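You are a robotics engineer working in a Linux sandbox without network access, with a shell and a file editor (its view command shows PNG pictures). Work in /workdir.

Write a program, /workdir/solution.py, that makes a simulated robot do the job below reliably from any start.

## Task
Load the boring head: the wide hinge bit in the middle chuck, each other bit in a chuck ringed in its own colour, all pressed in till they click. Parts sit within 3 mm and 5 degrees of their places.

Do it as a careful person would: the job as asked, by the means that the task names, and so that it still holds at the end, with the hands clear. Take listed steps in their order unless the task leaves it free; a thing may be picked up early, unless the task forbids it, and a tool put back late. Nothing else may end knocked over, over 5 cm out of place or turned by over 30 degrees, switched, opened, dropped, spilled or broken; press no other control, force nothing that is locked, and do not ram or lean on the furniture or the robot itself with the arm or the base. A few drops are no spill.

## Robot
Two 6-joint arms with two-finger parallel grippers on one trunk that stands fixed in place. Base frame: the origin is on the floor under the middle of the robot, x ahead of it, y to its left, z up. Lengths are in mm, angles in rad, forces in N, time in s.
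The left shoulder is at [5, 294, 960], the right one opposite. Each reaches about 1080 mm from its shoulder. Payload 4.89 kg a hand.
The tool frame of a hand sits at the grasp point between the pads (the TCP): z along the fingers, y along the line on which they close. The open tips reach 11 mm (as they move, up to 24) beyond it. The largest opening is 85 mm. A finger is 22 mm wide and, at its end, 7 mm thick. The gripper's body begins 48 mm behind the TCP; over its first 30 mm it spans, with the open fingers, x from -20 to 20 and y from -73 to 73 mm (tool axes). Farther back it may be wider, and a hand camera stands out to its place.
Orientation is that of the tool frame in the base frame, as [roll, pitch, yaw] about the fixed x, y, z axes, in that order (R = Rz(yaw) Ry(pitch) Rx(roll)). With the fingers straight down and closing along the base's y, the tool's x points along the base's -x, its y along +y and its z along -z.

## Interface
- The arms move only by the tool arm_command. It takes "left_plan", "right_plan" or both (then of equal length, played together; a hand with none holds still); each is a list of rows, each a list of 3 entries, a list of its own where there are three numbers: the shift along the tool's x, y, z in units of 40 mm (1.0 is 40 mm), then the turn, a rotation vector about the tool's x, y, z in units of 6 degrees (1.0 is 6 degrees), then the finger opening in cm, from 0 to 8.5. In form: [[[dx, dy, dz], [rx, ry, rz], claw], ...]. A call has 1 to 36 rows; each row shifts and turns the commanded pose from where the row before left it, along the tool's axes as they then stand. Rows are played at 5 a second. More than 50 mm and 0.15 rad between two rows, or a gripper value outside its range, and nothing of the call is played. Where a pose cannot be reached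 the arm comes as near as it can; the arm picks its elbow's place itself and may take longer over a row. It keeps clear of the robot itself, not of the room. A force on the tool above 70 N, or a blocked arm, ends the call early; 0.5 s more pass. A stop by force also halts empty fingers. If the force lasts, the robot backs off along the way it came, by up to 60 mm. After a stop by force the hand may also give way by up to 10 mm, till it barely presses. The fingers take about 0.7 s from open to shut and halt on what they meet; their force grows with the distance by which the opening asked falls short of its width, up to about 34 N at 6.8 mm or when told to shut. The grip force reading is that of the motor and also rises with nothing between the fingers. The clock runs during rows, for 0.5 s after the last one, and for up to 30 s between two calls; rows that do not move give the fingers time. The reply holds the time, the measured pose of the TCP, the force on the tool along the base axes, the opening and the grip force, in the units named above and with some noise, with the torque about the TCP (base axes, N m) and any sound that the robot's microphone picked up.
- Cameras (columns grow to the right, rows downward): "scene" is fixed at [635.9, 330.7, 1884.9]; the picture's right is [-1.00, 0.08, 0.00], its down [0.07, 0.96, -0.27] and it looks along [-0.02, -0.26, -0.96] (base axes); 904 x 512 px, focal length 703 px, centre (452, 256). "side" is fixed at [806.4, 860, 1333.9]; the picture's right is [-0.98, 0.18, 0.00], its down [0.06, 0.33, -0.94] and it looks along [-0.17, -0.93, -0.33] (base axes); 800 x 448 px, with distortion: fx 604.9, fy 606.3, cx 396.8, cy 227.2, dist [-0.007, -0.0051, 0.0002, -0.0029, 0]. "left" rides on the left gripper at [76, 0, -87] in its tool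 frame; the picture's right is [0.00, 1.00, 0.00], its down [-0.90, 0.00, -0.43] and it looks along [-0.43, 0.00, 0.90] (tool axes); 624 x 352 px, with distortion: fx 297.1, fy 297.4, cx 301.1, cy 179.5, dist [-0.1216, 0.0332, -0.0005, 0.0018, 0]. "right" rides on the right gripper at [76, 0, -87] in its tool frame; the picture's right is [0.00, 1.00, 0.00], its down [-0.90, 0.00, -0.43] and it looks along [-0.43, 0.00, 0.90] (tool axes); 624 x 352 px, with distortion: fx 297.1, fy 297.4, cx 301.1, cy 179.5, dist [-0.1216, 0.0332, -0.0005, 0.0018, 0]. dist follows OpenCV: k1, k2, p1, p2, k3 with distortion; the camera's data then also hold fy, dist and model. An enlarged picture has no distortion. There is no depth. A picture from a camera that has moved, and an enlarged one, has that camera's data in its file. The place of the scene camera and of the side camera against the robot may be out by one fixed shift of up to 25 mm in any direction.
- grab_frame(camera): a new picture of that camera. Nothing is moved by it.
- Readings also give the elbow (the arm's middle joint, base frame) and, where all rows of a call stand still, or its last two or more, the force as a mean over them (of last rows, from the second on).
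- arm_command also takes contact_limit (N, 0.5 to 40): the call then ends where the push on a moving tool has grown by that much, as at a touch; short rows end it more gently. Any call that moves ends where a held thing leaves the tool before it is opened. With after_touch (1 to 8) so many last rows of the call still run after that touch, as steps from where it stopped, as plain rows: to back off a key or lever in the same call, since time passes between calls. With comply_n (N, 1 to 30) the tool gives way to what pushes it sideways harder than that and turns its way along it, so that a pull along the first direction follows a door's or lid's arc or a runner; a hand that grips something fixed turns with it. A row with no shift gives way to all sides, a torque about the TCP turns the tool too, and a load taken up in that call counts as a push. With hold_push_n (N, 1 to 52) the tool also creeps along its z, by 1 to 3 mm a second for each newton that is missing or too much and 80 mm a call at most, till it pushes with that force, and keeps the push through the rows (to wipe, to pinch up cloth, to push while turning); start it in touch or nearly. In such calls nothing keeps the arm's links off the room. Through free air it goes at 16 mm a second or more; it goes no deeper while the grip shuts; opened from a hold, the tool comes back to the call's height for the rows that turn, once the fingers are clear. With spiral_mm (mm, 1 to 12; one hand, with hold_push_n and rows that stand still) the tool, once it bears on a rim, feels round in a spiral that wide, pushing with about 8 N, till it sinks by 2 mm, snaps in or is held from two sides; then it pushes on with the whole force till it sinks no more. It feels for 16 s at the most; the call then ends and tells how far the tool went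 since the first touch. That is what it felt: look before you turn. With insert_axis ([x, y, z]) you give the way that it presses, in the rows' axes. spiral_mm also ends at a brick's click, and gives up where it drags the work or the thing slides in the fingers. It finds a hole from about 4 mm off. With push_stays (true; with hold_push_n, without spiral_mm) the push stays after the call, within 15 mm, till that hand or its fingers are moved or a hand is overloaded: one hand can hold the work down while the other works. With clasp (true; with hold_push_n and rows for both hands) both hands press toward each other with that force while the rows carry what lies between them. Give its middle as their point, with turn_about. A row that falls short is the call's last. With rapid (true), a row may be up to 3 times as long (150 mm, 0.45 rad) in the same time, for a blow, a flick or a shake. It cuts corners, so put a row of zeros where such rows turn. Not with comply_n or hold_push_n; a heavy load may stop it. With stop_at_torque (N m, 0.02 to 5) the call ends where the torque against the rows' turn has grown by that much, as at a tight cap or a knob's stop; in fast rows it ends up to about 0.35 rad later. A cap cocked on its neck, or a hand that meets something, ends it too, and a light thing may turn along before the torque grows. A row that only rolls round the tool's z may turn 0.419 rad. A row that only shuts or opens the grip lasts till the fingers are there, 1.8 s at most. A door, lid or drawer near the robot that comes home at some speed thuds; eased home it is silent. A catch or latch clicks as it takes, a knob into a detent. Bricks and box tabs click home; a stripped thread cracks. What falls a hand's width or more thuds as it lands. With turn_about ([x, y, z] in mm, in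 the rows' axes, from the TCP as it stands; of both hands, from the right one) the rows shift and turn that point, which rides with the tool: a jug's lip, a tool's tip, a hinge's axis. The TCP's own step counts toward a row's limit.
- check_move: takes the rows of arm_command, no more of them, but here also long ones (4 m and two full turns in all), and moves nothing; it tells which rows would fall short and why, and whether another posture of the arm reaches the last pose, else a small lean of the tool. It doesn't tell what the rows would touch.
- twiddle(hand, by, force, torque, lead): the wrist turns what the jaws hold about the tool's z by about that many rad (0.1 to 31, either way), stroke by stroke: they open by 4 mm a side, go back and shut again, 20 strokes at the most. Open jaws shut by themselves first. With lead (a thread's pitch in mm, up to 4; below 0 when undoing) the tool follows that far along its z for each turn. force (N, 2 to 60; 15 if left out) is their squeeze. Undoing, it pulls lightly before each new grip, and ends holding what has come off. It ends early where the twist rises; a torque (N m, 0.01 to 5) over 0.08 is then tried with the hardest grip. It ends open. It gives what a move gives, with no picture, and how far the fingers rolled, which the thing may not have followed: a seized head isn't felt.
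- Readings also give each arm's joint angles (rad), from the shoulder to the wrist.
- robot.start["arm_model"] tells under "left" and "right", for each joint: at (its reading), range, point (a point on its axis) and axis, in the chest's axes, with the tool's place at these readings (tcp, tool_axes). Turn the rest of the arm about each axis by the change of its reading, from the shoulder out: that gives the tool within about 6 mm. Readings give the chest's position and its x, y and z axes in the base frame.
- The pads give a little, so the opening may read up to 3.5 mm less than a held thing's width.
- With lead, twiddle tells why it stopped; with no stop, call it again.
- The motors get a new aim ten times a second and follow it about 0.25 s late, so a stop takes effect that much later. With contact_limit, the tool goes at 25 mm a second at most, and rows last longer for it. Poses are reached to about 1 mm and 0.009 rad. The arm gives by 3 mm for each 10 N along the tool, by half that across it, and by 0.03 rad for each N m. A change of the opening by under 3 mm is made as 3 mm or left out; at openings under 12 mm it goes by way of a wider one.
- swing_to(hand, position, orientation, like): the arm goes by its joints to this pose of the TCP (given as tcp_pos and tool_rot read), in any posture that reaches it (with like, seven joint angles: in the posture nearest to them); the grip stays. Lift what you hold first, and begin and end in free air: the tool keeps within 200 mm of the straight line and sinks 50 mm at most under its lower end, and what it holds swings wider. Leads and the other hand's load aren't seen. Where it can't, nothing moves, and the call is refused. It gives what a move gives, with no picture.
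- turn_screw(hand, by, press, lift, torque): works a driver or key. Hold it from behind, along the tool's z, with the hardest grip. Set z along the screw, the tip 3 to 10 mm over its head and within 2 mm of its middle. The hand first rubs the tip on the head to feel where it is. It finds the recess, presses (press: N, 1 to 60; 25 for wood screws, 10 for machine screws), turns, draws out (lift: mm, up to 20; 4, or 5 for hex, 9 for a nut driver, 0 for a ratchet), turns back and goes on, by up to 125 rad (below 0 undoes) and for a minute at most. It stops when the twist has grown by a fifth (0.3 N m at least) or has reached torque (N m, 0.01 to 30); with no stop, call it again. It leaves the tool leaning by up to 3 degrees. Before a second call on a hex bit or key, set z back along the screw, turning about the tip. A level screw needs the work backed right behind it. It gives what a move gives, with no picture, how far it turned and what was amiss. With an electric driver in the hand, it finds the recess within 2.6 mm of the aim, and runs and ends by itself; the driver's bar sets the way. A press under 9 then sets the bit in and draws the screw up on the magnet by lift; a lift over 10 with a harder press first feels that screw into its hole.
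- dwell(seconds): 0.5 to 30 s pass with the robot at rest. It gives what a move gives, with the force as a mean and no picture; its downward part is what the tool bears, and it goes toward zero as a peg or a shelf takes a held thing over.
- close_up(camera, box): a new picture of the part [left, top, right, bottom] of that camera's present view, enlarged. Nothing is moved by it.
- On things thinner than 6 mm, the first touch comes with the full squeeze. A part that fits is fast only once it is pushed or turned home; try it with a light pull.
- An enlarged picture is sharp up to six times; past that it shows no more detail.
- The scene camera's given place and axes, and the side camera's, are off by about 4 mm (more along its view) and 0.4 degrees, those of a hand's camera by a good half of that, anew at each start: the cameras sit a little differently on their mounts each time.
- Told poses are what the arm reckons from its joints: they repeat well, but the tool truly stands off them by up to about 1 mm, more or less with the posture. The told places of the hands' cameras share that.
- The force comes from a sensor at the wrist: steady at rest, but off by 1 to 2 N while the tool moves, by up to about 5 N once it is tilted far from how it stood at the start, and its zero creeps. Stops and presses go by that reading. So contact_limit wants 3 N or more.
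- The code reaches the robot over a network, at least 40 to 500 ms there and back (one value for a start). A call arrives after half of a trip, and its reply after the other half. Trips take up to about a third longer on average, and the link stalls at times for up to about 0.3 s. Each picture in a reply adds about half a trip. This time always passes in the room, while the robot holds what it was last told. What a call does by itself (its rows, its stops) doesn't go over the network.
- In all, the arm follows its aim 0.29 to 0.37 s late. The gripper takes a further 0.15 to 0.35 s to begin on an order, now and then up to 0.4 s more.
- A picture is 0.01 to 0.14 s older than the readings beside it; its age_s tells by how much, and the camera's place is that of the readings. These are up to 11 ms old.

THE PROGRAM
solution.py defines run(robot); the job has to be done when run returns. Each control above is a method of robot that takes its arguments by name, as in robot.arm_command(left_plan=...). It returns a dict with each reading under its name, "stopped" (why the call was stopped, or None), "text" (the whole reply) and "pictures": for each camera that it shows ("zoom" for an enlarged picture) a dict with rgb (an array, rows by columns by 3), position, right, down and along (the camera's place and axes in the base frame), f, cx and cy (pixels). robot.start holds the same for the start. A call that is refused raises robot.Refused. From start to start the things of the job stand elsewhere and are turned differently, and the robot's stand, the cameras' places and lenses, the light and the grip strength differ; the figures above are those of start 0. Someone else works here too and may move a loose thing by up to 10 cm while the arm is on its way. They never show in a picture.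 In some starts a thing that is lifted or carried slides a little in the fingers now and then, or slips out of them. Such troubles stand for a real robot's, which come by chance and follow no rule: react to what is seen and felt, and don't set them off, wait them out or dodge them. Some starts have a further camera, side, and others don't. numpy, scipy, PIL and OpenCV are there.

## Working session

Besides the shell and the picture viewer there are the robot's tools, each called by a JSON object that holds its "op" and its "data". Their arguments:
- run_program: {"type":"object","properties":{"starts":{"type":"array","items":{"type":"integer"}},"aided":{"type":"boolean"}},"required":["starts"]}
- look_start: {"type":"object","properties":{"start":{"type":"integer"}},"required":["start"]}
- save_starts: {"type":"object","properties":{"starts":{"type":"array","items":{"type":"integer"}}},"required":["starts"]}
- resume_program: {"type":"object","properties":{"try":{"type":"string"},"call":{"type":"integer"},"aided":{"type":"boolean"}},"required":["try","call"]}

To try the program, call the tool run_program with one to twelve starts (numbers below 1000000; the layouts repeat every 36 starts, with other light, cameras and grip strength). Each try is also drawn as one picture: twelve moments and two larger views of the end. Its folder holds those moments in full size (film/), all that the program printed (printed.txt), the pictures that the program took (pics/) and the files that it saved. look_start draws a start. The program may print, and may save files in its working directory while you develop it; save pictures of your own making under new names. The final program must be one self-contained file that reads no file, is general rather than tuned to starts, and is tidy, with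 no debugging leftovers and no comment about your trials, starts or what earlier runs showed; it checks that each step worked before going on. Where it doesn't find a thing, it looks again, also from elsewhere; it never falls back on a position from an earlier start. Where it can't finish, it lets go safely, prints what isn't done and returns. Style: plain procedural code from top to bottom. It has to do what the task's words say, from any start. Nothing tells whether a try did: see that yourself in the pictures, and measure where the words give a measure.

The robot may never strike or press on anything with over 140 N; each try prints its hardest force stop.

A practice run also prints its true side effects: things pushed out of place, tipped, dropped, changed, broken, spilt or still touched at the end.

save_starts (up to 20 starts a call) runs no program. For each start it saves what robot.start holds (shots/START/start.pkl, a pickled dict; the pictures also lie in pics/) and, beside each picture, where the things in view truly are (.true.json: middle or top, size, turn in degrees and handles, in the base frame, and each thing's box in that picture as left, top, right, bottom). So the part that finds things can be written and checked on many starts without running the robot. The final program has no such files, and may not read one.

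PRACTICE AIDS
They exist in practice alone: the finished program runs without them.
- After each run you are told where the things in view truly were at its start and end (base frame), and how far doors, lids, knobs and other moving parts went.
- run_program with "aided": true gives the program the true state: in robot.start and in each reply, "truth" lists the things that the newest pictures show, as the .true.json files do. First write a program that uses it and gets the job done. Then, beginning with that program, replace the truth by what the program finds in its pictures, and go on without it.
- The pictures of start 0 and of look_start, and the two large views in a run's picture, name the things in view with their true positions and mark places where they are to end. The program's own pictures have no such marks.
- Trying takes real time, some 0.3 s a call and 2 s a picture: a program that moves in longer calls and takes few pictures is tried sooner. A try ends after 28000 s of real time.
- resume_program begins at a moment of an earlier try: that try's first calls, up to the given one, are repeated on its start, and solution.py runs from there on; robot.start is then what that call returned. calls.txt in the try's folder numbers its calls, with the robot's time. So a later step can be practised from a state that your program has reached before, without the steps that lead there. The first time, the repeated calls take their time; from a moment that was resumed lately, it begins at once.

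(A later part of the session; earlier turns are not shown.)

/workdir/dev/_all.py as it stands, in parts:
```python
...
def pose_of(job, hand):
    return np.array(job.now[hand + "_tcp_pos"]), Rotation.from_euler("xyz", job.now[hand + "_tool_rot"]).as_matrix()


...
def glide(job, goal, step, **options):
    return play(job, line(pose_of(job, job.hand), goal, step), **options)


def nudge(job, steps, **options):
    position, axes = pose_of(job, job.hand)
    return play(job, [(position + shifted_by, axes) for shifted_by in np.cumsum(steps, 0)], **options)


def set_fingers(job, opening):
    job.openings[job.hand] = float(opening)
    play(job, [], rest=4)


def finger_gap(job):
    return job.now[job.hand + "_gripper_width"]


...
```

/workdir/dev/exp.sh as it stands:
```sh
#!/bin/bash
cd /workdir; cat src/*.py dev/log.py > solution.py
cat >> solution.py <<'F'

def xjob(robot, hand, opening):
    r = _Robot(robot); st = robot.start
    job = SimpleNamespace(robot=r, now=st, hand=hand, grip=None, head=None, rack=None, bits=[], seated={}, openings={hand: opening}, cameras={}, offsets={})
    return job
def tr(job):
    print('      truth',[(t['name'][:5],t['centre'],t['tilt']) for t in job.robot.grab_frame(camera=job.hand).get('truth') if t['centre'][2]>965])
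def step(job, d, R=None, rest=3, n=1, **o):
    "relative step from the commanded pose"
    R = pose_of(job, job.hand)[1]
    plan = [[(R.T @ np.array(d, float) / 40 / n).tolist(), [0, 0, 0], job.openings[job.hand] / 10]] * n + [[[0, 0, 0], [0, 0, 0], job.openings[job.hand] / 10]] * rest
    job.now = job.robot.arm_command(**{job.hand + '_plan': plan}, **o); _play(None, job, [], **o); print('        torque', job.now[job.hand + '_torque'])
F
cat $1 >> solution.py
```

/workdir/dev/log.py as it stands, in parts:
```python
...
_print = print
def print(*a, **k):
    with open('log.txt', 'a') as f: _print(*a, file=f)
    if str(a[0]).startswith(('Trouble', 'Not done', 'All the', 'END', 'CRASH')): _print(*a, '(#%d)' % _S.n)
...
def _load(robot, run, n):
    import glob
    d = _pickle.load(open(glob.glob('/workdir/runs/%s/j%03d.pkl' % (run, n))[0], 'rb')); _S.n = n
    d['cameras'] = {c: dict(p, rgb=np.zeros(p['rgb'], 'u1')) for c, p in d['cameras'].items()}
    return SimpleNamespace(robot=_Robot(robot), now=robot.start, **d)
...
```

{"op": "run_program", "data": {"starts": [7,10,11,12,13,14,15,16,17,18,19,20], "aided": true}}

```text
start 7: the program ran to its end; ended at 375 s after 192 calls; force stops 0; side effects: none; picture: runs/015_start7/film.png
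truly, at the start (base frame, mm): red dowel bit middle [813.0, 218.0, 949.0], turned -43.0 degrees; black dowel bit middle [718.0, 118.0, 949.0], turned -43.0 degrees; red dowel bit middle [781.0, 185.0, 949.0], turned -43.0 degrees; hinge bit middle [862.0, 366.0, 912.0], turned 143.0 degrees; red dowel bit middle [686.0, 85.0, 949.0], turned -43.0 degrees; black dowel bit middle [844.0, 252.0, 949.0], turned -43.0 degrees; red dowel bit middle [749.0, 151.0, 949.0], turned -43.0 degrees
truly, at the end (base frame, mm): red dowel bit middle [716.0, -4.0, 1007.0], turned 10.0 degrees; black dowel bit middle [830.0, 109.0, 1007.0], turned 9.0 degrees; red dowel bit middle [762.0, 41.0, 1007.0], turned -52.0 degrees; hinge bit middle [785.0, 64.0, 1006.0], turned -146.0 degrees; red dowel bit middle [853.0, 132.0, 1007.0], turned -36.0 degrees; black dowel bit middle [740.0, 18.0, 1007.0], turned 57.0 degrees; red dowel bit middle [807.0, 86.0, 1007.0], turned 2.0 degrees
All the bits have clicked in. (#192)
END calls 192 real 487 (#192)

start 10: the program ran to its end; ended at 366 s after 200 calls; force stops 0; side effects: none; picture: runs/015_start10/film.png
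truly, at the start (base frame, mm): red dowel bit middle [667.0, 104.0, 949.0], turned -44.0 degrees; black dowel bit middle [572.0, 5.0, 949.0], turned -44.0 degrees; red dowel bit middle [635.0, 71.0, 949.0], turned -44.0 degrees; hinge bit middle [787.0, 219.0, 912.0], turned -165.0 degrees; red dowel bit middle [540.0, -28.0, 949.0], turned -44.0 degrees; black dowel bit middle [699.0, 137.0, 949.0], turned -44.0 degrees; red dowel bit middle [603.0, 38.0, 949.0], turned -44.0 degrees; bit block middle [635.0, 71.0, 915.0], turned -134.0 degrees
truly, at the end (base frame, mm): red dowel bit middle [646.0, -75.0, 1007.0], turned -36.0 degrees; black dowel bit middle [759.0, 38.0, 1007.0], turned -35.0 degrees; red dowel bit middle [691.0, -30.0, 1007.0], turned -52.0 degrees; hinge bit middle [714.0, -7.0, 1006.0], turned -163.0 degrees; red dowel bit middle [782.0, 61.0, 1007.0], turned -44.0 degrees; black dowel bit middle [669.0, -52.0, 1007.0], turned -52.0 degrees; red dowel bit middle [737.0, 16.0, 1007.0], turned -41.0 degrees
All the bits have clicked in. (#200)
END calls 200 real 457 (#200)

start 11: the program ran to its end; ended at 470 s after 199 calls; force stops 0; side effects: none; picture: runs/015_start11/film.png
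truly, at the start (base frame, mm): red dowel bit middle [652.0, 109.0, 949.0], turned -47.0 degrees; black dowel bit middle [552.0, 14.0, 949.0], turned -47.0 degrees; red dowel bit middle [619.0, 77.0, 949.0], turned -47.0 degrees; hinge bit middle [719.0, 223.0, 912.0], turned 135.0 degrees; red dowel bit middle [519.0, -18.0, 949.0], turned -47.0 degrees; black dowel bit middle [685.0, 140.0, 949.0], turned -47.0 degrees; red dowel bit middle [585.0, 45.0, 949.0], turned -47.0 degrees; bit block middle [619.0, 77.0, 915.0], turned -137.0 degrees
truly, at the end (base frame, mm): red dowel bit middle [611.0, -110.0, 1007.0], turned -42.0 degrees; black dowel bit middle [724.0, 3.0, 1007.0], turned -34.0 degrees; red dowel bit middle [656.0, -65.0, 1007.0], turned -50.0 degrees; hinge bit middle [679.0, -43.0, 1006.0], turned -133.0 degrees; red dowel bit middle [747.0, 25.0, 1007.0], turned -50.0 degrees; black dowel bit middle [634.0, -88.0, 1007.0], turned -58.0 degrees; red dowel bit middle [702.0, -20.0, 1007.0], turned -38.0 degrees
All the bits have clicked in. (#199)
END calls 199 real 546 (#199)

start 12: the program ran to its end; ended at 451 s after 229 calls; force stops 0; side effects: none; picture: runs/015_start12/film.png
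truly, at the start (base frame, mm): red dowel bit middle [702.0, 158.0, 949.0], turned -44.0 degrees; black dowel bit middle [606.0, 59.0, 949.0], turned -44.0 degrees; red dowel bit middle [670.0, 125.0, 949.0], turned -44.0 degrees; hinge bit middle [764.0, 120.0, 912.0], turned 31.0 degrees; red dowel bit middle [574.0, 26.0, 949.0], turned -44.0 degrees; black dowel bit middle [734.0, 191.0, 949.0], turned -44.0 degrees; red dowel bit middle [638.0, 92.0, 949.0], turned -44.0 degrees; bench dog middle [755.0, -230.0, 898.0], turned -45.0 degrees; yellow parts tray middle [813.0, -78.0, 917.0], turned 45.0 degrees; bench dog middle [823.0, -162.0, 898.0], turned -45.0 degrees; bit block middle [670.0, 125.0, 915.0], turned -134.0 degrees; brass knob middle [905.0, -205.0, 918.0], turned 161.0 degrees
truly, at the end (base frame, mm): red dowel bit middle [646.0, -75.0, 1007.0], turned -42.0 degrees; black dowel bit middle [759.0, 38.0, 1007.0], turned -41.0 degrees; red dowel bit middle [692.0, -29.0, 1007.0], turned -52.0 degrees; hinge bit middle [714.0, -7.0, 1006.0], turned -135.0 degrees; red dowel bit middle [782.0, 61.0, 1007.0], turned -44.0 degrees; black dowel bit middle [669.0, -52.0, 1007.0], turned -57.0 degrees; red dowel bit middle [736.0, 15.0, 1007.0], turned -38.0 degrees
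All the bits have clicked in. (#229)
END calls 229 real 575 (#229)

start 13: the program ran to its end; ended at 516 s after 249 calls; force stops 0; side effects: none; picture: runs/015_start13/film.png
truly, at the start (base frame, mm): red dowel bit middle [786.0, 18.0, 949.0], turned -46.0 degrees; black dowel bit middle [687.0, -78.0, 949.0], turned -46.0 degrees; red dowel bit middle [753.0, -14.0, 949.0], turned -46.0 degrees; hinge bit middle [811.0, -30.0, 912.0], turned 162.0 degrees; red dowel bit middle [654.0, -110.0, 949.0], turned -46.0 degrees; black dowel bit middle [819.0, 50.0, 949.0], turned -46.0 degrees; red dowel bit middle [720.0, -46.0, 949.0], turned -46.0 degrees
truly, at the end (base frame, mm): red dowel bit middle [752.0, -181.0, 1007.0], turned -30.0 degrees; black dowel bit middle [866.0, -68.0, 1007.0], turned -35.0 degrees; red dowel bit middle [798.0, -136.0, 1007.0], turned -56.0 degrees; hinge bit middle [820.0, -113.0, 1006.0], turned -178.0 degrees; red dowel bit middle [888.0, -45.0, 1007.0], turned -47.0 degrees; black dowel bit middle [775.0, -158.0, 1007.0], turned -56.0 degrees; red dowel bit middle [843.0, -90.0, 1007.0], turned -36.0 degrees
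All the bits have clicked in. (#249)
END calls 249 real 648 (#249)

start 14: the program ran to its end; ended at 356 s after 190 calls; force stops 0; side effects: none; picture: runs/015_start14/film.png
truly, at the start (base frame, mm): red dowel bit middle [743.0, 90.0, 949.0], turned -45.0 degrees; black dowel bit middle [646.0, -8.0, 949.0], turned -45.0 degrees; red dowel bit middle [711.0, 57.0, 949.0], turned -45.0 degrees; hinge bit middle [824.0, 216.0, 912.0], turned 41.0 degrees; red dowel bit middle [613.0, -41.0, 949.0], turned -45.0 degrees; black dowel bit middle [776.0, 122.0, 949.0], turned -45.0 degrees; red dowel bit middle [678.0, 24.0, 949.0], turned -45.0 degrees; bench dog middle [755.0, -300.0, 898.0], turned -45.0 degrees; bench dog middle [823.0, -233.0, 898.0], turned -45.0 degrees; yellow parts tray middle [813.0, -148.0, 917.0], turned 45.0 degrees
truly, at the end (base frame, mm): red dowel bit middle [646.0, -145.0, 1007.0], turned -36.0 degrees; black dowel bit middle [759.0, -32.0, 1007.0], turned -39.0 degrees; red dowel bit middle [691.0, -100.0, 1007.0], turned -54.0 degrees; hinge bit middle [714.0, -78.0, 1006.0], turned -133.0 degrees; red dowel bit middle [782.0, -10.0, 1007.0], turned -49.0 degrees; black dowel bit middle [669.0, -123.0, 1007.0], turned -55.0 degrees; red dowel bit middle [737.0, -55.0, 1007.0], turned -30.0 degrees
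All the bits have clicked in. (#190)
END calls 190 real 446 (#190)

start 15: the program ran to its end; ended at 469 s after 221 calls; force stops 0; side effects: none; picture: runs/015_start15/film.png
truly, at the start (base frame, mm): red dowel bit middle [750.0, 170.0, 949.0], turned -41.0 degrees; black dowel bit middle [659.0, 67.0, 949.0], turned -41.0 degrees; red dowel bit middle [720.0, 136.0, 949.0], turned -41.0 degrees; hinge bit middle [885.0, 275.0, 912.0], turned -127.0 degrees; red dowel bit middle [629.0, 32.0, 949.0], turned -41.0 degrees; black dowel bit middle [780.0, 205.0, 949.0], turned -41.0 degrees; red dowel bit middle [689.0, 101.0, 949.0], turned -41.0 degrees; bit block middle [720.0, 136.0, 915.0], turned -131.0 degrees; bench dog middle [826.0, -159.0, 898.0], turned -45.0 degrees
truly, at the end (base frame, mm): red dowel bit middle [717.0, -4.0, 1007.0], turned 8.0 degrees; black dowel bit middle [830.0, 109.0, 1007.0], turned 10.0 degrees; red dowel bit middle [762.0, 41.0, 1007.0], turned -46.0 degrees; hinge bit middle [785.0, 64.0, 1006.0], turned -174.0 degrees; red dowel bit middle [853.0, 131.0, 1007.0], turned -32.0 degrees; black dowel bit middle [740.0, 19.0, 1007.0], turned 51.0 degrees; red dowel bit middle [808.0, 86.0, 1007.0], turned 8.0 degrees
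All the bits have clicked in. (#221)
END calls 221 real 565 (#221)

start 16: the program ran to its end; ended at 423 s after 207 calls; force stops 0; side effects: none; picture: runs/015_start16/film.png
truly, at the start (base frame, mm): red dowel bit middle [726.0, 109.0, 949.0], turned -48.0 degrees; black dowel bit middle [624.0, 16.0, 949.0], turned -48.0 degrees; red dowel bit middle [692.0, 78.0, 949.0], turned -48.0 degrees; hinge bit middle [821.0, 99.0, 912.0], turned 61.0 degrees; red dowel bit middle [590.0, -15.0, 949.0], turned -48.0 degrees; black dowel bit middle [760.0, 140.0, 949.0], turned -48.0 degrees; red dowel bit middle [658.0, 47.0, 949.0], turned -48.0 degrees; bench dog middle [826.0, -230.0, 898.0], turned -45.0 degrees; bench dog middle [894.0, -162.0, 898.0], turned -45.0 degrees; bit block middle [692.0, 78.0, 915.0], turned -138.0 degrees; yellow parts tray middle [884.0, -77.0, 917.0], turned 45.0 degrees
truly, at the end (base frame, mm): red dowel bit middle [717.0, -75.0, 1007.0], turned -46.0 degrees; black dowel bit middle [830.0, 38.0, 1007.0], turned -35.0 degrees; red dowel bit middle [762.0, -29.0, 1007.0], turned -56.0 degrees; hinge bit middle [785.0, -7.0, 1006.0], turned 165.0 degrees; red dowel bit middle [853.0, 61.0, 1007.0], turned -47.0 degrees; black dowel bit middle [740.0, -52.0, 1007.0], turned -52.0 degrees; red dowel bit middle [807.0, 16.0, 1007.0], turned -41.0 degrees
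All the bits have clicked in. (#207)
END calls 207 real 525 (#207)

start 17: the program ran to its end; ended at 522 s after 263 calls; force stops 0; side effects: none; picture: runs/015_start17/film.png
truly, at the start (base frame, mm): red dowel bit middle [729.0, 18.0, 949.0], turned -46.0 degrees; black dowel bit middle [630.0, -78.0, 949.0], turned -46.0 degrees; red dowel bit middle [696.0, -14.0, 949.0], turned -46.0 degrees; hinge bit middle [885.0, 124.0, 912.0], turned 162.0 degrees; red dowel bit middle [597.0, -110.0, 949.0], turned -46.0 degrees; black dowel bit middle [762.0, 50.0, 949.0], turned -46.0 degrees; red dowel bit middle [663.0, -46.0, 949.0], turned -46.0 degrees
truly, at the end (base frame, mm): red dowel bit middle [717.0, -146.0, 1007.0], turned -34.0 degrees; black dowel bit middle [830.0, -33.0, 1007.0], turned -35.0 degrees; red dowel bit middle [762.0, -100.0, 1007.0], turned -52.0 degrees; hinge bit middle [784.0, -78.0, 1006.0], turned -63.0 degrees; red dowel bit middle [853.0, -10.0, 1007.0], turned -46.0 degrees; black dowel bit middle [740.0, -123.0, 1007.0], turned -56.0 degrees; red dowel bit middle [807.0, -55.0, 1007.0], turned -31.0 degrees
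Trouble: the fingers did not close on the hinge bit (#198)
Trouble: the bit is not in the fingers (#211)
Trouble: the bit is not in the fingers (#224)
All the bits have clicked in. (#263)
END calls 263 real 641 (#263)

start 18: the program ran to its end; ended at 465 s after 228 calls; force stops 0; side effects: none; picture: runs/015_start18/film.png
truly, at the start (base frame, mm): red dowel bit middle [785.0, 127.0, 949.0], turned -55.0 degrees; black dowel bit middle [672.0, 48.0, 949.0], turned -55.0 degrees; red dowel bit middle [747.0, 101.0, 949.0], turned -55.0 degrees; hinge bit middle [939.0, 233.0, 912.0], turned -12.0 degrees; red dowel bit middle [634.0, 22.0, 949.0], turned -55.0 degrees; black dowel bit middle [822.0, 154.0, 949.0], turned -55.0 degrees; red dowel bit middle [709.0, 75.0, 949.0], turned -55.0 degrees; bit block middle [747.0, 101.0, 915.0], turned -145.0 degrees; bench dog middle [861.0, -195.0, 898.0], turned -45.0 degrees
truly, at the end (base frame, mm): red dowel bit middle [752.0, -40.0, 1007.0], turned -16.0 degrees; black dowel bit middle [865.0, 74.0, 1007.0], turned -14.0 degrees; red dowel bit middle [798.0, 6.0, 1007.0], turned -59.0 degrees; hinge bit middle [820.0, 28.0, 1006.0], turned -152.0 degrees; red dowel bit middle [888.0, 96.0, 1007.0], turned -41.0 degrees; black dowel bit middle [775.0, -17.0, 1007.0], turned -59.0 degrees; red dowel bit middle [843.0, 51.0, 1007.0], turned -13.0 degrees
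All the bits have clicked in. (#228)
END calls 228 real 555 (#228)

start 19: the program ran to its end; ended at 424 s after 197 calls; force stops 0; side effects: none; picture: runs/015_start19/film.png
truly, at the start (base frame, mm): red dowel bit middle [737.0, 199.0, 949.0], turned -43.0 degrees; black dowel bit middle [643.0, 98.0, 949.0], turned -43.0 degrees; red dowel bit middle [705.0, 165.0, 949.0], turned -43.0 degrees; hinge bit middle [813.0, 179.0, 912.0], turned 106.0 degrees; red dowel bit middle [612.0, 64.0, 949.0], turned -43.0 degrees; black dowel bit middle [768.0, 233.0, 949.0], turned -43.0 degrees; red dowel bit middle [674.0, 132.0, 949.0], turned -43.0 degrees
truly, at the end (base frame, mm): red dowel bit middle [717.0, -4.0, 1007.0], turned -1.0 degrees; black dowel bit middle [830.0, 109.0, 1007.0], turned 12.0 degrees; red dowel bit middle [762.0, 41.0, 1007.0], turned -35.0 degrees; hinge bit middle [785.0, 64.0, 1006.0], turned -180.0 degrees; red dowel bit middle [853.0, 132.0, 1007.0], turned -32.0 degrees; black dowel bit middle [740.0, 19.0, 1007.0], turned 46.0 degrees; red dowel bit middle [807.0, 87.0, 1007.0], turned 8.0 degrees
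All the bits have clicked in. (#197)
END calls 197 real 513 (#197)

start 20: the program ran to its end; ended at 421 s after 212 calls; force stops 0; side effects: none; picture: runs/015_start20/film.png
truly, at the start (base frame, mm): red dowel bit middle [746.0, 186.0, 949.0], turned -38.0 degrees; black dowel bit middle [660.0, 77.0, 949.0], turned -38.0 degrees; red dowel bit middle [717.0, 149.0, 949.0], turned -38.0 degrees; hinge bit middle [841.0, 286.0, 912.0], turned 146.0 degrees; red dowel bit middle [632.0, 41.0, 949.0], turned -38.0 degrees; black dowel bit middle [774.0, 222.0, 949.0], turned -38.0 degrees; red dowel bit middle [689.0, 113.0, 949.0], turned -38.0 degrees; bit block middle [717.0, 149.0, 915.0], turned -128.0 degrees
truly, at the end (base frame, mm): red dowel bit middle [717.0, -4.0, 1007.0], turned 10.0 degrees; black dowel bit middle [830.0, 109.0, 1007.0], turned 14.0 degrees; red dowel bit middle [762.0, 41.0, 1007.0], turned -46.0 degrees; hinge bit middle [785.0, 64.0, 1006.0], turned -150.0 degrees; red dowel bit middle [853.0, 132.0, 1007.0], turned -29.0 degrees; black dowel bit middle [740.0, 18.0, 1007.0], turned 48.0 degrees; red dowel bit middle [807.0, 86.0, 1007.0], turned 12.0 degrees
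All the bits have clicked in. (#212)
END calls 212 real 544 (#212)
```

```bash
cd /workdir && cat > dev/stat.py <<'E'
import sys,glob,re,numpy as np
for d in sorted(glob.glob('/workdir/runs/%03d_*'%int(sys.argv[1])),key=lambda x:int(x.split('start')[1])):
    T=open(d+'/log.txt').read().split('\n'); out=[]
    fits={}
    for l in T:
        m=re.match(r'\s+fit #(\d+) (\w+) share (\S+) foot \[(.*?)\] moved \[(.*?)\] turned (\S+) head \S+ slope (\S+)(?: TRUTH .* err \[(.*?)\] tilt (\d+))?',l)
        if m:
            fits.setdefault(int(m[1]),[]).append((float(m[3]),m[2],np.array(m[4].split(),float),np.array(m[5].split(),float),float(m[7]),np.array(m[8].split(),float) if m[8] else np.zeros(3),int(m[9] or 0)))
    best={n:max(v,key=lambda x:x[0]) for n,v in fits.items()}
    low=[(n,b[0]) for n,b in best.items() if b[0]<0.55]
    many=[(n,len(v),best[n][0],best[n][5].tolist(),best[n][6]) for n,v in fits.items() if len(v)>4]
    bad=[(n,b[1],b[5].tolist()) for n,b in best.items() if np.linalg.norm(b[5])>2.8]
    taps=[];c=0
    for l in T:
        if ' rows 5 ' in l and 'contact' not in l and re.search(r'w (\d+\.\d)/(\d\d)',l) and re.search(r'F \[.*?(\S+)\s*\] w',l) and float(re.search(r'err \[.*?(\S+)\s*\] F',l)[1])>4: c+=1
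        if l.startswith(('LOAD','END')): taps.append(c);c=0
    F=max(np.linalg.norm(np.array(m.split(),float)) for m in re.findall(r' F \[(.*?)\]','\n'.join(T)))
    g=[int(x) for x in re.findall(r'w 7\.\d/(\d\d)','\n'.join(T))]
    st=[re.search(r'#\d+',l)[0] for l in T if 'stopped' in l and l.startswith('   #')]
    print(d.split('start')[1],'grip',int(np.median(g)) if g else 0,'F %.0f'%F,'rim',''.join(str(min(t,9)) for t in taps[1:]),'stops',*st,'| low',low if low else '','| many',many if many else '','| bad',bad if bad else '')
E
python3 dev/stat.py 15; grep -n -A200 "LOAD 3" runs/015_start17/log.txt | cut -c1-215 | sed -n 1,75p
```

```text
7 grip 33 F 15 rim 1101000 stops | low  | many [(170, 46, 0.64, [1.2, 0.8, 1.3], 1)] | bad [(93, 'red', [3.2, -1.4, -1.2])]
10 grip 39 F 15 rim 2022200 stops | low  | many  | bad [(41, 'red', [0.4, 1.0, -2.6]), (56, 'black', [0.7, 1.6, -2.2]), (170, 'hinge', [2.4, 1.1, -1.2]), (178, 'hinge', [1.9, 2.3, 1.5])]
11 grip 37 F 14 rim 0010000 stops #166 | low [(156, 0.28)] | many  | bad [(156, 'hinge', [4.2, -4.0, 0.3]), (157, 'hinge', [3.2, 0.4, 0.4]), (171, 'hinge', [-3.1, 0.4, 0.0])]
12 grip 39 F 33 rim 2333300 stops #196 | low  | many  | bad 
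13 grip 25 F 17 rim 3900000 stops #214 | low  | many  | bad 
14 grip 35 F 14 rim 0000002 stops | low  | many  | bad [(157, 'hinge', [2.9, -2.2, -0.1])]
15 grip 28 F 16 rim 9111510 stops | low  | many  | bad [(63, 'black', [2.7, 3.2, -1.2]), (138, 'black', [2.4, 1.8, -1.8]), (170, 'red', [1.8, 2.2, -0.1])]
16 grip 32 F 15 rim 1103000 stops #175 | low  | many  | bad 
17 grip 28 F 16 rim 0051550000 stops #211 #224 | low [(188, 0.25), (189, 0.1)] | many  | bad [(188, 'hinge', [281.0, -208.3, -94.4]), (189, 'hinge', [261.7, -190.4, -94.8])]
18 grip 34 F 15 rim 9000000 stops | low  | many  | bad [(130, 'red', [2.4, -1.0, -1.9])]
19 grip 28 F 16 rim 0000000 stops #165 | low  | many [(91, 5, 0.61, [1.9, -0.2, 0.6], 0)] | bad [(45, 'black', [3.2, 1.4, -0.5]), (52, 'black', [3.0, 0.7, -1.0]), (137, 'red', [3.8, 0.6, -0.8]), (169, 'hinge', [2.4, 1.5, 0.3]), (175, 'hinge', [2.9, 0.9, -0.2])]
20 grip 26 F 15 rim 0130111 stops #178 | low [(168, 0.22)] | many  | bad [(98, 'red', [3.0, -0.6, -2.0]), (168, 'hinge', [-213.4, 54.7, -95.1])]
202:LOAD 3 call 183 real 421
203-   #184 t337 r rows 21 at [ 400.3 -449.3 1261.3] az-16/t0 err [0.4 0.3 1.2] F [-0.1 -1.2 -0.6] w 22.2/0  
204-   rack #186 [696.3 -14.3 930.4] 44.21 share 0.95 ooooooo []
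205-RACK (array([696.3, -14.3, 930.4]), np.float64(0.7715712818682975)) []
206-   lying [(0.78, array([1152.1, -251.7,  905.1])), (0.78, array([1100. , -166. ,  905.1])), (0.77, array([887. , 160.4, 905.1])), (0.75, array([1127.2, -127.4,  905.1]))]
207-   fit #188 hinge share 0.25 foot [1154.7 -250.7  904.3] moved [ 2.6  1.  -0.8] turned 3.8 head 122 slope 12.2 TRUTH red d err [ 281.  -208.3  -94.4] tilt 0
208-   fit #189 hinge share 0.10 foot [1099.3 -164.9  905.3] moved [-0.7  1.   0.2] turned 0.8 head -67 slope 10.1 TRUTH red d err [ 261.7 -190.4  -94.8] tilt 0
209-   fit #190 hinge share 0.78 foot [886.7 162.2 905.2] moved [-0.3  1.7  0.1] turned 2.5 head -92 slope 11.5 TRUTH hinge err [ 0.1 -0.3  1. ] tilt 80
210-PLAN left w12 axis [ 0. -1.  0.] pick az-39/t19 -3.0 total -16.1 to [845.7 203.9 905.1] h-100
211-   #192 t358 l rows 26 at [ 861.6  115.1 1024.7] az-37/t19 err [ 1.2  1.  -0.7] F [-1.4 -1.9  0.7] w 51.1/0  
212-   lying [(0.88, array([884.1, 159.3, 905.1]))]
213-   fit #193 hinge share 0.70 foot [887.  162.2 904.9] moved [ 0.3  0.  -0.4] turned 0.6 head -93 slope 10.9 TRUTH hinge err [ 0.1 -0.3  0.3] tilt 80
214-   fit #193 hinge share 0.70 foot [887.1 162.4 904.7] moved [ 3.   3.1 -0.4] turned 2.0 head -91 slope 9.3 TRUTH hinge err [ 1.1 -0.4 -0.9] tilt 80
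215-   #194 t361 l rows 7 at [870.2 104.6 991.2] az-34/t18 err [-0.1  0.6  0.3] F [-1.1 -1.7  0.4] w 26.5/0  
216-   #195 t364 l rows 8 at [881.7  95.8 947.5] az-33/t18 err [-0.2 -0.9 -0.6] F [-1.  -1.5  0.5] w 26.5/0 contact_limit 
217-   #196 t366 l rows 0 at [881.7  95.9 947.5] az-33/t18 err  F [-1.1 -1.5  0.2] w 0.0/20  
218-   #197 t368 l rows 0 at [881.7  95.9 947.5] az-33/t18 err  F [-1.1 -1.3  0.4] w 26.1/0  
219-   #198 t369 l rows 4 at [870.3 103.8 990.6] az-33/t18 err [0.3 0.4 0.3] F [-1.1 -1.1  0.2] w 26.1/0  
220-Trouble: the fingers did not close on the hinge bit
221-   #199 t371 l rows 4 at [ 858.   111.3 1032.7] az-33/t18 err [-0.6  0.  -0.7] F [-1.2 -2.   0. ] w 26.1/0  
222-   #200 t377 l rows 26 at [ 399.5  447.1 1260.5] az36/t0 err [-0.4 -2.1  0.4] F [-0.5 -0.9 -0.5] w 26.1/0  
223:LOAD 3 call 200 real 484
224-   rack #202 [696.3 -14.3 930.4] 44.23 share 0.94 ooooooo []
225-RACK (array([696.3, -14.3, 930.4]), np.float64(0.7719415878812766)) []
226-   lying [(0.94, array([1014.2,   20.8,  905.1])), (0.78, array([1097.4, -169.8,  905.1])), (0.77, array([1147.7, -248.9,  905.1])), (0.76, array([950.2,  73.2, 905.1]))]
227-   fit #204 hinge share 0.74 foot [1015.9   24.1  905.2] moved [1.7 3.3 0.1] turned 3.5 head 141 slope 9.5 TRUTH hinge err [-0.3  0.3 -0.3] tilt 80
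228-PLAN left w35 axis [-0.6  0.  -0.8] pick az-38/t41 -6.2 total -10.3 
229-   #205 t389 l rows 29 at [ 896.   117.8 1009.2] az-38/t40 err [-1.2  0.4 -1.5] F [-3.4 -2.5  0.4] w 74.5/0  
230-   lying [(0.95, array([1019.1,   17.8,  905.1]))]
231-   fit #206 hinge share 0.76 foot [1016.2   23.4  905.3] moved [ 0.3 -0.7  0.1] turned 0.8 head 142 slope 10.3 TRUTH hinge err [-0.  -0.6  0.3] tilt 80
232-   fit #206 hinge share 0.75 foot [1016.4   23.3  904.9] moved [-2.7  5.5 -0.2] turned 3.5 head 142 slope 10.3 TRUTH hinge err [ 0.1 -0.6 -0. ] tilt 80
233-   #207 t393 l rows 8 at [931.3  89.7 963.1] az-38/t40 err [-0.2 -0.5  0.2] F [-3.2 -2.4  1.1] w 49.5/0  
234-   #208 t395 l rows 8 at [954.   73.  928.6] az-38/t40 err [-0.1  0.4  0.3] F [-2.9 -1.7  0.9] w 49.5/0 contact_limit 
235-   #209 t398 l rows 0 at [954.   73.3 928.6] az-38/t40 err  F [-3.2 -1.5  1.3] w 33.9/27  
236-   #210 t400 l rows 4 at [954.2  73.2 953.4] az-38/t40 err [ 0.2 -0.1 -0.2] F [-3.1 -3.  -0.2] w 33.9/28  
237-   #211 t402 l rows 38 at [ 865.2  110.9 1024. ] az-38/t40 err [ 87.6 193.3 -78.9] F [-3.3 -2.6  1.5] w 0.0/23  stopped in row 6 (left hand): the held thing left the tool
238-Trouble: the bit is not in the fingers
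239-   #212 t403 l rows 4 at [ 842.3  128.5 1058.6] az-38/t40 err [-0.   0.1  0. ] F [-4.1 -2.8  0.7] w 0.0/23  
240-   #213 t410 l rows 29 at [ 400.2  450.4 1260.3] az-130/t0 err [0.3 1.2 0.2] F [-0.5 -0.1 -0.3] w 0.0/23  
241:LOAD 3 call 213 real 522
242-   rack #215 [696.3 -14.3 930.4] 44.23 share 0.91 ooooooo []
243-RACK (array([696.3, -14.3, 930.4]), np.float64(0.7719319870815938)) []
244-   lying [(0.91, array([966.9,  58.1, 905.1])), (0.78, array([1155.3, -249.1,  905.1])), (0.78, array([1098.4, -170.8,  905.1])), (0.75, array([1127.2, -127.4,  905.1]))]
245-   fit #217 hinge share 0.78 foot [964.9  56.3 904.5] moved [-2.  -1.9 -0.6] turned 2.4 head 154 slope 11.4 TRUTH hinge err [-0.6  0.4  0.3] tilt 80
246-PLAN left w35 axis [-0.8  0.  -0.6] pick az-31/t29 -6.2 total -10.9 
247-   #218 t422 l rows 30 at [ 852.4  118.2 1025.3] az-30/t29 err [ 0.9  0.9 -0.1] F [-2.2 -1.6  0.9] w 74.1/0  
248-   lying [(0.97, array([969.5,  55.3, 905.1]))]
249-   fit #219 hinge share 0.73 foot [965.7  55.4 905.6] moved [ 0.8 -0.8  1.1] turned 1.5 head 154 slope 9.9 TRUTH hinge err [ 0.  -0.4  0.4] tilt 80
250-   fit #219 hinge share 0.73 foot [965.7  55.4 905.3] moved [-3.9  0.1  0.2] turned 2.4 head 154 slope 10.0 TRUTH hinge err [ 0.  -0.4  0.1] tilt 80
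251-   #220 t426 l rows 8 at [876.6 101.1 967.9] az-30/t30 err [-0.3 -0.3 -0.1] F [-1.9 -1.8  0.6] w 48.8/0  
252-   #221 t428 l rows 8 at [896.9  89.5 929.2] az-30/t30 err [ 0.4 -0.7  0.1] F [-2.2 -1.8  1.2] w 48.8/0 contact_limit 
253-   #222 t431 l rows 0 at [896.8  89.5 929.5] az-30/t30 err  F [-2.  -1.8  1.9] w 34.3/28  
254-   #223 t432 l rows 4 at [896.8  89.7 954.6] az-30/t30 err [0.  0.2 0.1] F [-2.3 -1.  -0.8] w 34.3/28  
255-   #224 t434 l rows 40 at [ 818.8  122.9 1015.9] az-30/t30 err [ 42.8 205.6 -84.3] F [-2.1 -1.8  0. ] w 0.0/23  stopped in row 5 (left hand): the held thing left the tool
256-Trouble: the bit is not in the fingers
257-   #225 t436 l rows 4 at [ 798.6  133.7 1055. ] az-30/t30 err [-0.4 -0.4  0.3] F [-2.7 -1.8 -0.2] w 0.0/23  
258-   #226 t443 l rows 31 at [ 399.   449.2 1258.3] az-28/t0 err [-0.9  0.  -1.8] F [ 0.1 -0.2 -1.2] w 0.0/23  
259:LOAD 3 call 226 real 560
260-   rack #228 [696.3 -14.3 930.4] 44.20 share 0.93 ooooooo []
261-RACK (array([696.3, -14.3, 930.4]), np.float64(0.7714783093966784)) []
262-   lying [(0.92, array([923.9,  69.1, 905.1])), (0.79, array([1151.1, -250.7,  905.1])), (0.78, array([1098.4, -170.8,  905.1])), (0.77, array([845.6,  95.3, 905.1]))]
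263-   fit #230 hinge share 0.76 foot [923.2  66.8 904.5] moved [-0.8 -2.3 -0.6] turned 1.4 head 155 slope 11.2 TRUTH hinge err [0.3 0.3 0.1] tilt 80
264-PLAN left w35 axis [-0.8  0.  -0.6] pick az-30/t29 -9.0 total -13.7 
265-PLAN left w35 axis [ 0.9  0.  -0.3] pick az-49/t10 -3.9 total -16.8 to [876.7 131.4 905.1] h120
266-   #232 t462 l rows 31 at [ 808.8  128.2 1025.8] az-30/t29 err [0.6 1.7 0.4] F [-2.7 -2.1  1.1] w 68.2/0  
267-   lying [(0.97, array([927.5,  65.2, 905.1]))]
268-   fit #233 hinge share 0.80 foot [923.8  65.9 905.2] moved [ 0.6 -0.9  0.7] turned 1.5 head 155 slope 9.7 TRUTH hinge err [ 0.8 -0.5 -0.1] tilt 80
269-   fit #233 hinge share 0.80 foot [923.8  65.9 905.2] moved [-3.7  0.7  0.1] turned 1.5 head 155 slope 9.8 TRUTH hinge err [ 0.8 -0.6 -0.1] tilt 80
270-   #234 t466 l rows 8 at [833.5 109.6 967.7] az-29/t30 err [-0.5 -1.   0.2] F [-2.4 -2.1  0.8] w 43.7/0  
271-   #235 t469 l rows 8 at [854.2  99.5 929.5] az-29/t31 err [0.4 0.1 0.8] F [-2.3 -2.   0.4] w 43.7/0 contact_limit 
272-   #236 t471 l rows 0 at [854.2  99.6 929.6] az-29/t31 err  F [-2.1 -1.8 -0.1] w 34.7/28  
273-   #237 t472 l rows 4 at [854.4  99.6 954.2] az-29/t31 err [ 0.2  0.  -0.4] F [-3.  -2.  -0.5] w 34.7/28  
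274-   #239 t482 l rows 38 at [ 775.6  -83.6 1100.9] az30/t50 err [-0.1 -0.1  0.3] F [-0.9 -1.6 -0.5] w 34.7/27  
275-   fit #240 hinge share 0.68 foot [ 784.9  -78.3 1022. ] moved [ 0.1 -0.1  1.4] turned 0.1 head -5 slope 89.9 TRUTH hinge err [0.  0.7 1.3] tilt 1
276-   fit #240 hinge share 0.69 foot [ 784.1  -78.8 1022.1] moved [-0.8 -0.7  1.5] turned 0.2 head 4 slope 89.8 TRUTH hinge err [-0.8  0.2  1.4] tilt 1
```

```bash
cd /workdir && for s in 13 15 18 12; do echo == $s; grep -E "fingers #|head #" runs/015_start$s/log.txt | cut -c1-120; done; sed -n '/LOAD 6/,/LOAD 5/p' runs/015_start15/log.txt | grep -v "rows 2 " | cut -c1-170 | sed -n '5,42p'
```

```text
== 13
   head #4 [ 829.6 -118.7  999.5] 44.66 share 0.97
   fingers #6 [-2.1  2.3  0.6] 0.86
   head #7 [ 821.5 -113.3  988.1] 44.67 share 0.96
   fingers #10 [0.8 1.5 1.1] 0.82
   head #11 [ 820.9 -112.6  988.2] 44.47 share 0.88
== 15
   head #4 [ 789.    77.2 1007.5] 45.01 share 0.98
   fingers #6 [-1.2  0.8 -1.3] 0.81
   head #7 [785.7  63.5 987. ] 45.29 share 0.95
   fingers #10 [-1.3  0.7 -1. ] 0.87
   head #11 [785.2  63.9 985.5] 44.97 share 0.80
== 18
   head #4 [ 818.5   36.6 1000.5] 45.29 share 0.96
   fingers #6 [ 1.9 -0.6  2. ] 0.87
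   head #7 [820.5  28.1 986.8] 44.84 share 0.97
   fingers #10 [-1.2  0.3  5.2] 0.89
   head #11 [820.5  29.1 988.3] 44.90 share 0.88
== 12
   head #4 [ 701.5   -5.8 1001.9] 45.28 share 0.97
   fingers #6 [2.7 0.4 2.9] 0.79
   head #7 [714.9  -7.8 987.2] 45.25 share 0.96
   fingers #10 [ 0.8 -3.4 -0. ] 0.91
   head #11 [714.7  -6.9 987.6] 44.83 share 0.86
PLAN left w8 axis [-0.5  0.  -0.9] pick az-25/t30 -2.7 total -6.3 
   #15 t45 l rows 22 at [ 598.1   46.4 1024.5] az-25/t30 err [-0.1  0.2  0.2] F [-0.2  0.5  2.4] w 47.3/0  
   fit #16 red share 0.58 foot [630.8  30.6 909.3] moved [ 1.6 -1.2  0. ] turned 0.0 head 0 slope 90.0 TRUTH red d err [ 1.8 -1.4 -0.4] tilt 0
   #17 t48 l rows 6 at [ 603.9   42.9 1016. ] az-25/t30 err [-0.  -0.2 -0.3] F [-0.1 -0.2  1.8] w 22.4/0  
   #18 t51 l rows 8 at [623.9  33.7 978.1] az-24/t30 err [-0.4  0.1  0.7] F [0.4 0.3 2.2] w 22.4/0 contact_limit 
   #19 t53 l rows 0 at [624.6  33.  978. ] az-24/t30 err  F [0.2 0.1 1.7] w 7.5/27  
   #20 t56 l rows 7 at [ 624.5   33.2 1031.3] az-24/t30 err [-0.1  0.2  0.3] F [0.1 0.  0.4] w 7.5/28  
   #21 t60 l rows 16 at [ 845.7  133.1 1087.3] az-11/t30 err [ 0.  -0.  -0.8] F [0.5 0.1 1.2] w 7.5/28  
   fit #22 red share 0.71 foot [ 853.4  131.8 1018.4] moved [ 0.   0.1 -0. ] turned 0.0 head -170 slope 89.9 TRUTH red d err [ 3.3 -0.2 -1.3] tilt 0
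   fit #22 red share 0.75 foot [ 851.6  132.2 1019.5] moved [-1.8  0.6  1.1] turned 0.7 head -24 slope 89.4 TRUTH red d err [ 1.9  0.1 -0.2] tilt 0
   #23 t63 l rows 8 at [ 845.8  133.4 1058.7] az-10/t30 err [0.2 0.4 0.5] F [0.3 0.3 1.1] w 7.5/27 contact_limit 
   #24 t65 l rows 0 at [ 845.8  133.4 1058.8] az-10/t30 err  F [ 0.5 -0.1  1.3] w 7.5/28  
   #25 t68 l rows 5 at [ 845.8  133.  1053.6] az-10/t31 err [ 0.  -0.4  5.3] F [0.8 0.5 9.8] w 7.5/28  
   #27 t72 l rows 5 at [ 847.2  133.1 1053.5] az-10/t30 err [-0.5  0.3  5.9] F [-0.1  0.8  9.4] w 7.5/28  
   #29 t76 l rows 5 at [ 843.   133.7 1053.4] az-10/t30 err [-0.7  0.1  5.6] F [ 0.4  0.4 10.4] w 7.5/28  
   #31 t80 l rows 5 at [ 845.1  135.6 1053.6] az-10/t30 err [-0.2  0.6  5.3] F [0.  0.3 9.8] w 7.5/28  
   #33 t84 l rows 5 at [ 844.6  131.7 1053.4] az-10/t30 err [-0.5  0.1  5.3] F [ 0.1  0.1 10.5] w 7.5/27  
   #35 t88 l rows 5 at [ 847.5  135.2 1053.5] az-10/t31 err [0.3 0.3 5.8] F [0.5 0.7 9.9] w 7.5/28  
   #37 t92 l rows 5 at [ 846.6  131.2 1053.7] az-10/t30 err [-0.4 -0.5  5.9] F [0.2 1.3 9.5] w 7.5/28  
   #39 t96 l rows 5 at [ 843.2  135.9 1053.6] az-10/t30 err [-0.5  0.5  5.8] F [0.4 0.6 9.5] w 7.5/28  
   #41 t100 l rows 5 at [ 842.7  131.7 1053.5] az-10/t31 err [-0.5  0.   5.5] F [-0.4  0.5  9.8] w 7.5/27  
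   #43 t104 l rows 5 at [ 848.8  132.3 1048.6] az-11/t30 err [-0.  -0.3  0.7] F [ 0.2 -1.6  1.9] w 7.5/27  
   #44 t106 l rows 1 at [ 848.7  132.2 1047.1] az-11/t30 err [-0.   0.3  2. ] F [-0.5 -0.3  4.6] w 7.5/28  
   #45 t108 l rows 1 at [ 848.6  132.3 1041.7] az-10/t30 err [ 0.2  0.2 -1.9] F [1.1 0.1 4.4] w 7.5/28  
   #46 t109 l rows 1 at [ 848.6  132.3 1041.6] az-10/t30 err [-0.2 -0.5 -0.2] F [ 1.2 -0.2  4.3] w 7.5/28  
   fit #47 red share 0.69 foot [853.7 131.3 975.9] moved [ 0.6 -0.5  3.1] turned 0.1 head 147 slope 89.9 TRUTH red d err [0.7 0.3 0.2] tilt 0
   #48 t112 l rows 1 at [ 848.5  132.2 1039.9] az-10/t31 err [-0.3 -0.1  1.8] F [ 1.2 -0.3  6.7] w 7.5/28  
   #49 t113 l rows 1 at [ 848.6  132.4 1039. ] az-11/t30 err [-0.1  0.3  2.6] F [-0.7 -1.  10.1] w 7.5/27  
   #50 t115 l rows 1 at [ 848.4  132.3 1038.2] az-10/t31 err [0.2 0.2 2.7] F [ 0.7 -0.5 14.5] w 7.5/28  
   #51 t117 l rows 1 at [ 848.5  132.3 1033.3] az-11/t30 err [ 0.   0.1 -1.4] F [ 2.2  0.1 12. ] w 7.5/27  heard: snap
   #52 t118 l rows 1 at [ 848.8  132.3 1033.3] az-11/t30 err [ 0.5 -0.5 -5.7] F [2.9 0.2 4.5] w 7.5/28  
   #53 t121 l rows 0 at [ 848.8  132.3 1033.3] az-11/t30 err  F [0.6 0.5 1.3] w 22.4/0  
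   #54 t123 l rows 4 at [ 826.4  137.2 1071.6] az-11/t30 err [-0.1  0.7 -0.5] F [0.6 0.7 1.4] w 22.4/0  
   fit #55 red share 0.70 foot [853.2 131.6 967.7] moved [ 0.  -0.1  1.4] turned 0.4 head -30 slope 89.6 TRUTH red d err [ 0.4  0.5 -0.1] tilt 0
LOAD 5 call 55 real 153
```

View /workdir/runs/015_start17/film.png

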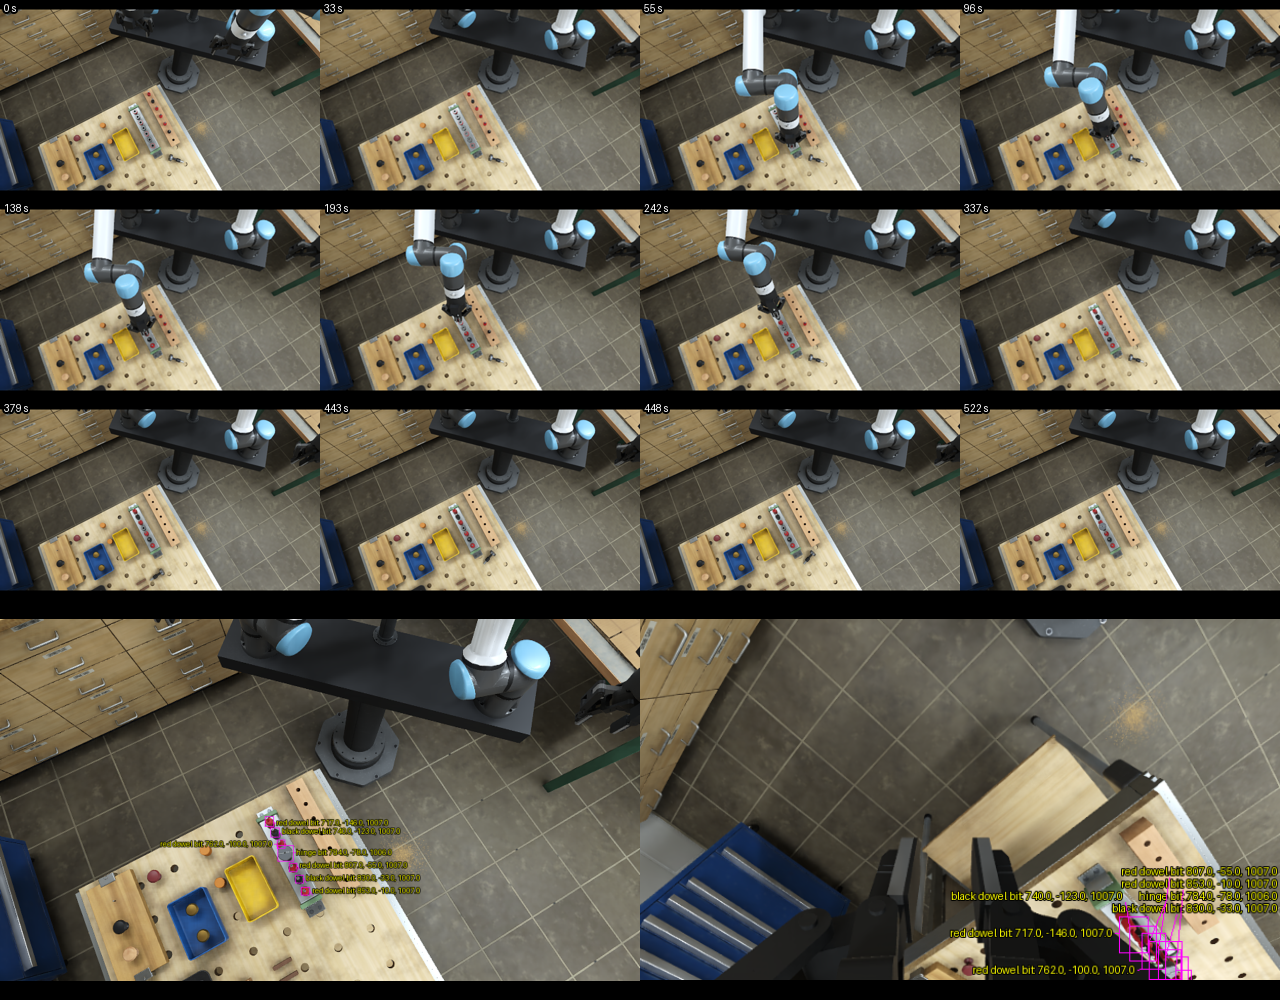

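```bash
cd /workdir && ls runs/015_start17/pics | grep -E "^(19[0-9]|20[0-2]).*png" | tr '\n' ' '; sed -n '192,198p' runs/015_start17/calls.txt | cut -c1-200; cat > dev/e6.py <<'E'

def run(robot):
    job = _load(robot, '015_start17', 193)
    def show(tag):
        r = job.robot.grab_frame(camera='left')
        cv2.imwrite('x%s.jpg' % tag, r['pictures']['left']['rgb'][..., ::-1])
        _print(tag, r['time_s'], [(t['name'][:5], t['centre']) for t in r['truth'] if 'hinge' in t['name']])
    show('a')
    R = Rotation.from_euler('xyz', job.now['left_tool_rot']).as_matrix()
    job.openings['left'] = 26.0
    glide(job, (np.array([870.2, 104.6, 991.2]), R), 8); show('b')
    glide(job, (np.array([881.7, 95.8, 947.5]), R), 6, contact_limit=6); show('c')
    set_fingers(job, 0); show('d')
E
dev/exp.sh dev/e6.py
```

```text
192_zoom.png 192 357.7 s arm_command
193 357.8 s close_up
194 361.0 s arm_command
195 363.8 s arm_command
196 365.7 s arm_command
197 367.6 s arm_command
198 369.3 s arm_command
```

{"op": "resume_program", "data": {"try": "015_start17", "call": 193, "aided": true}}

```text
start 17: the program crashed; ended at 358 s after 1 calls; force stops 0; side effects: none; picture: runs/016_start17/film.png
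truly, at the start (base frame, mm): red dowel bit middle [729.0, 18.0, 949.0], turned -46.0 degrees; black dowel bit middle [630.0, -78.0, 949.0], turned -46.0 degrees; red dowel bit middle [696.0, -14.0, 949.0], turned -46.0 degrees; hinge bit middle [885.0, 124.0, 912.0], turned 162.0 degrees; red dowel bit middle [597.0, -110.0, 949.0], turned -46.0 degrees; black dowel bit middle [762.0, 50.0, 949.0], turned -46.0 degrees; red dowel bit middle [663.0, -46.0, 949.0], turned -46.0 degrees
truly, at the end (base frame, mm): red dowel bit middle [717.0, -146.0, 1007.0], turned -34.0 degrees; black dowel bit middle [830.0, -33.0, 1007.0], turned -35.0 degrees; red dowel bit middle [762.0, -100.0, 1007.0], turned -52.0 degrees; hinge bit middle [885.0, 124.0, 912.0], turned 162.0 degrees; red dowel bit middle [853.0, -10.0, 1007.0], turned -46.0 degrees; black dowel bit middle [740.0, -123.0, 1007.0], turned -56.0 degrees; red dowel bit middle [807.0, -55.0, 1007.0], turned -31.0 degrees; bit block middle [696.0, -14.0, 915.0], turned -136.0 degrees; walnut peg middle [1036.0, -18.0, 905.0], turned 43.0 degrees; walnut peg middle [1061.0, 7.0, 905.0], turned 43.0 degrees; walnut peg middle [1085.0, 32.0, 905.0], turned 43.0 degrees; walnut peg middle [1110.0, 57.0, 905.0], turned 43.0 degrees; yellow parts tray middle [884.0, -148.0, 917.0], turned 45.0 degrees; bored rail middle [1160.0, -42.0, 915.0], turned -135.0 degrees; ash rail middle [1209.0, 148.0, 909.0], turned 47.0 degrees; bench dog middle [894.0, -233.0, 898.0], turned -45.0 degrees
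Traceback (most recent call last):
  File "solution.py", line 1367, in run
    show('a')
    ~~~~^^^^^
  File "solution.py", line 1366, in show
    _print(tag, r['time_s'], [(t['name'][:5], t['centre']) for t in r['truth'] if 'hinge' in t['name']])
                ~^^^^^^^^^^
KeyError: 'time_s'
```

```bash
cd /workdir && sed -i "s/r\['time_s'\], //" dev/e6.py && dev/exp.sh dev/e6.py
```

```text
(no output)
```

{"op": "resume_program", "data": {"try": "015_start17", "call": 193, "aided": true}}

```text
start 17: the program ran to its end; ended at 365 s after 7 calls; force stops 0; side effects: none; picture: runs/017_start17/film.png
truly, at the start (base frame, mm): red dowel bit middle [729.0, 18.0, 949.0], turned -46.0 degrees; black dowel bit middle [630.0, -78.0, 949.0], turned -46.0 degrees; red dowel bit middle [696.0, -14.0, 949.0], turned -46.0 degrees; hinge bit middle [885.0, 124.0, 912.0], turned 162.0 degrees; red dowel bit middle [597.0, -110.0, 949.0], turned -46.0 degrees; black dowel bit middle [762.0, 50.0, 949.0], turned -46.0 degrees; red dowel bit middle [663.0, -46.0, 949.0], turned -46.0 degrees
truly, at the end (base frame, mm): red dowel bit middle [717.0, -146.0, 1007.0], turned -34.0 degrees; black dowel bit middle [830.0, -33.0, 1007.0], turned -35.0 degrees; red dowel bit middle [762.0, -100.0, 1007.0], turned -52.0 degrees; hinge bit middle [986.0, 48.0, 912.0], turned 60.0 degrees; red dowel bit middle [853.0, -10.0, 1007.0], turned -46.0 degrees; black dowel bit middle [740.0, -123.0, 1007.0], turned -56.0 degrees; red dowel bit middle [807.0, -55.0, 1007.0], turned -31.0 degrees; walnut peg middle [1036.0, -18.0, 905.0], turned 43.0 degrees; walnut peg middle [1061.0, 7.0, 905.0], turned 43.0 degrees; bit block middle [696.0,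 -14.0, 915.0], turned -136.0 degrees; yellow parts tray middle [884.0, -148.0, 917.0], turned 45.0 degrees; bored rail middle [1160.0, -42.0, 915.0], turned -135.0 degrees; bench dog middle [894.0, -233.0, 898.0], turned -45.0 degrees; brass knob middle [1026.0, -226.0, 918.0], turned -35.0 degrees; blue parts tray middle [1001.0, -251.0, 917.0], turned 45.0 degrees; brass knob middle [976.0, -275.0, 918.0], turned 161.0 degrees
a [('hinge', [885.0, 124.0, 912.0])]
b [('hinge', [986.0, 48.0, 912.0])]
c [('hinge', [986.0, 48.0, 912.0])]
d [('hinge', [986.0, 48.0, 912.0])]
```

```bash
cd /workdir && cat > dev/e6.py <<'E'

def run(robot):
    job = _load(robot, '015_start17', 210)
    def show(tag):
        r = job.robot.grab_frame(camera='left')
        cv2.imwrite('x%s.jpg' % tag, r['pictures']['left']['rgb'][..., ::-1])
        p, R = pose_of(job, 'left')
        _print(tag, p, finger_gap(job), job.now['stopped'], [(R.T @ (t['centre'] - p), t['tilt']) for t in r['truth'] if 'hinge' in t['name']])
    show('a')
    for k in range(9):
        nudge(job, [np.array([-3.0, 1.3, 2.4])] * 4); show(str(k))
E
dev/exp.sh dev/e6.py
```

```text
(no output)
```

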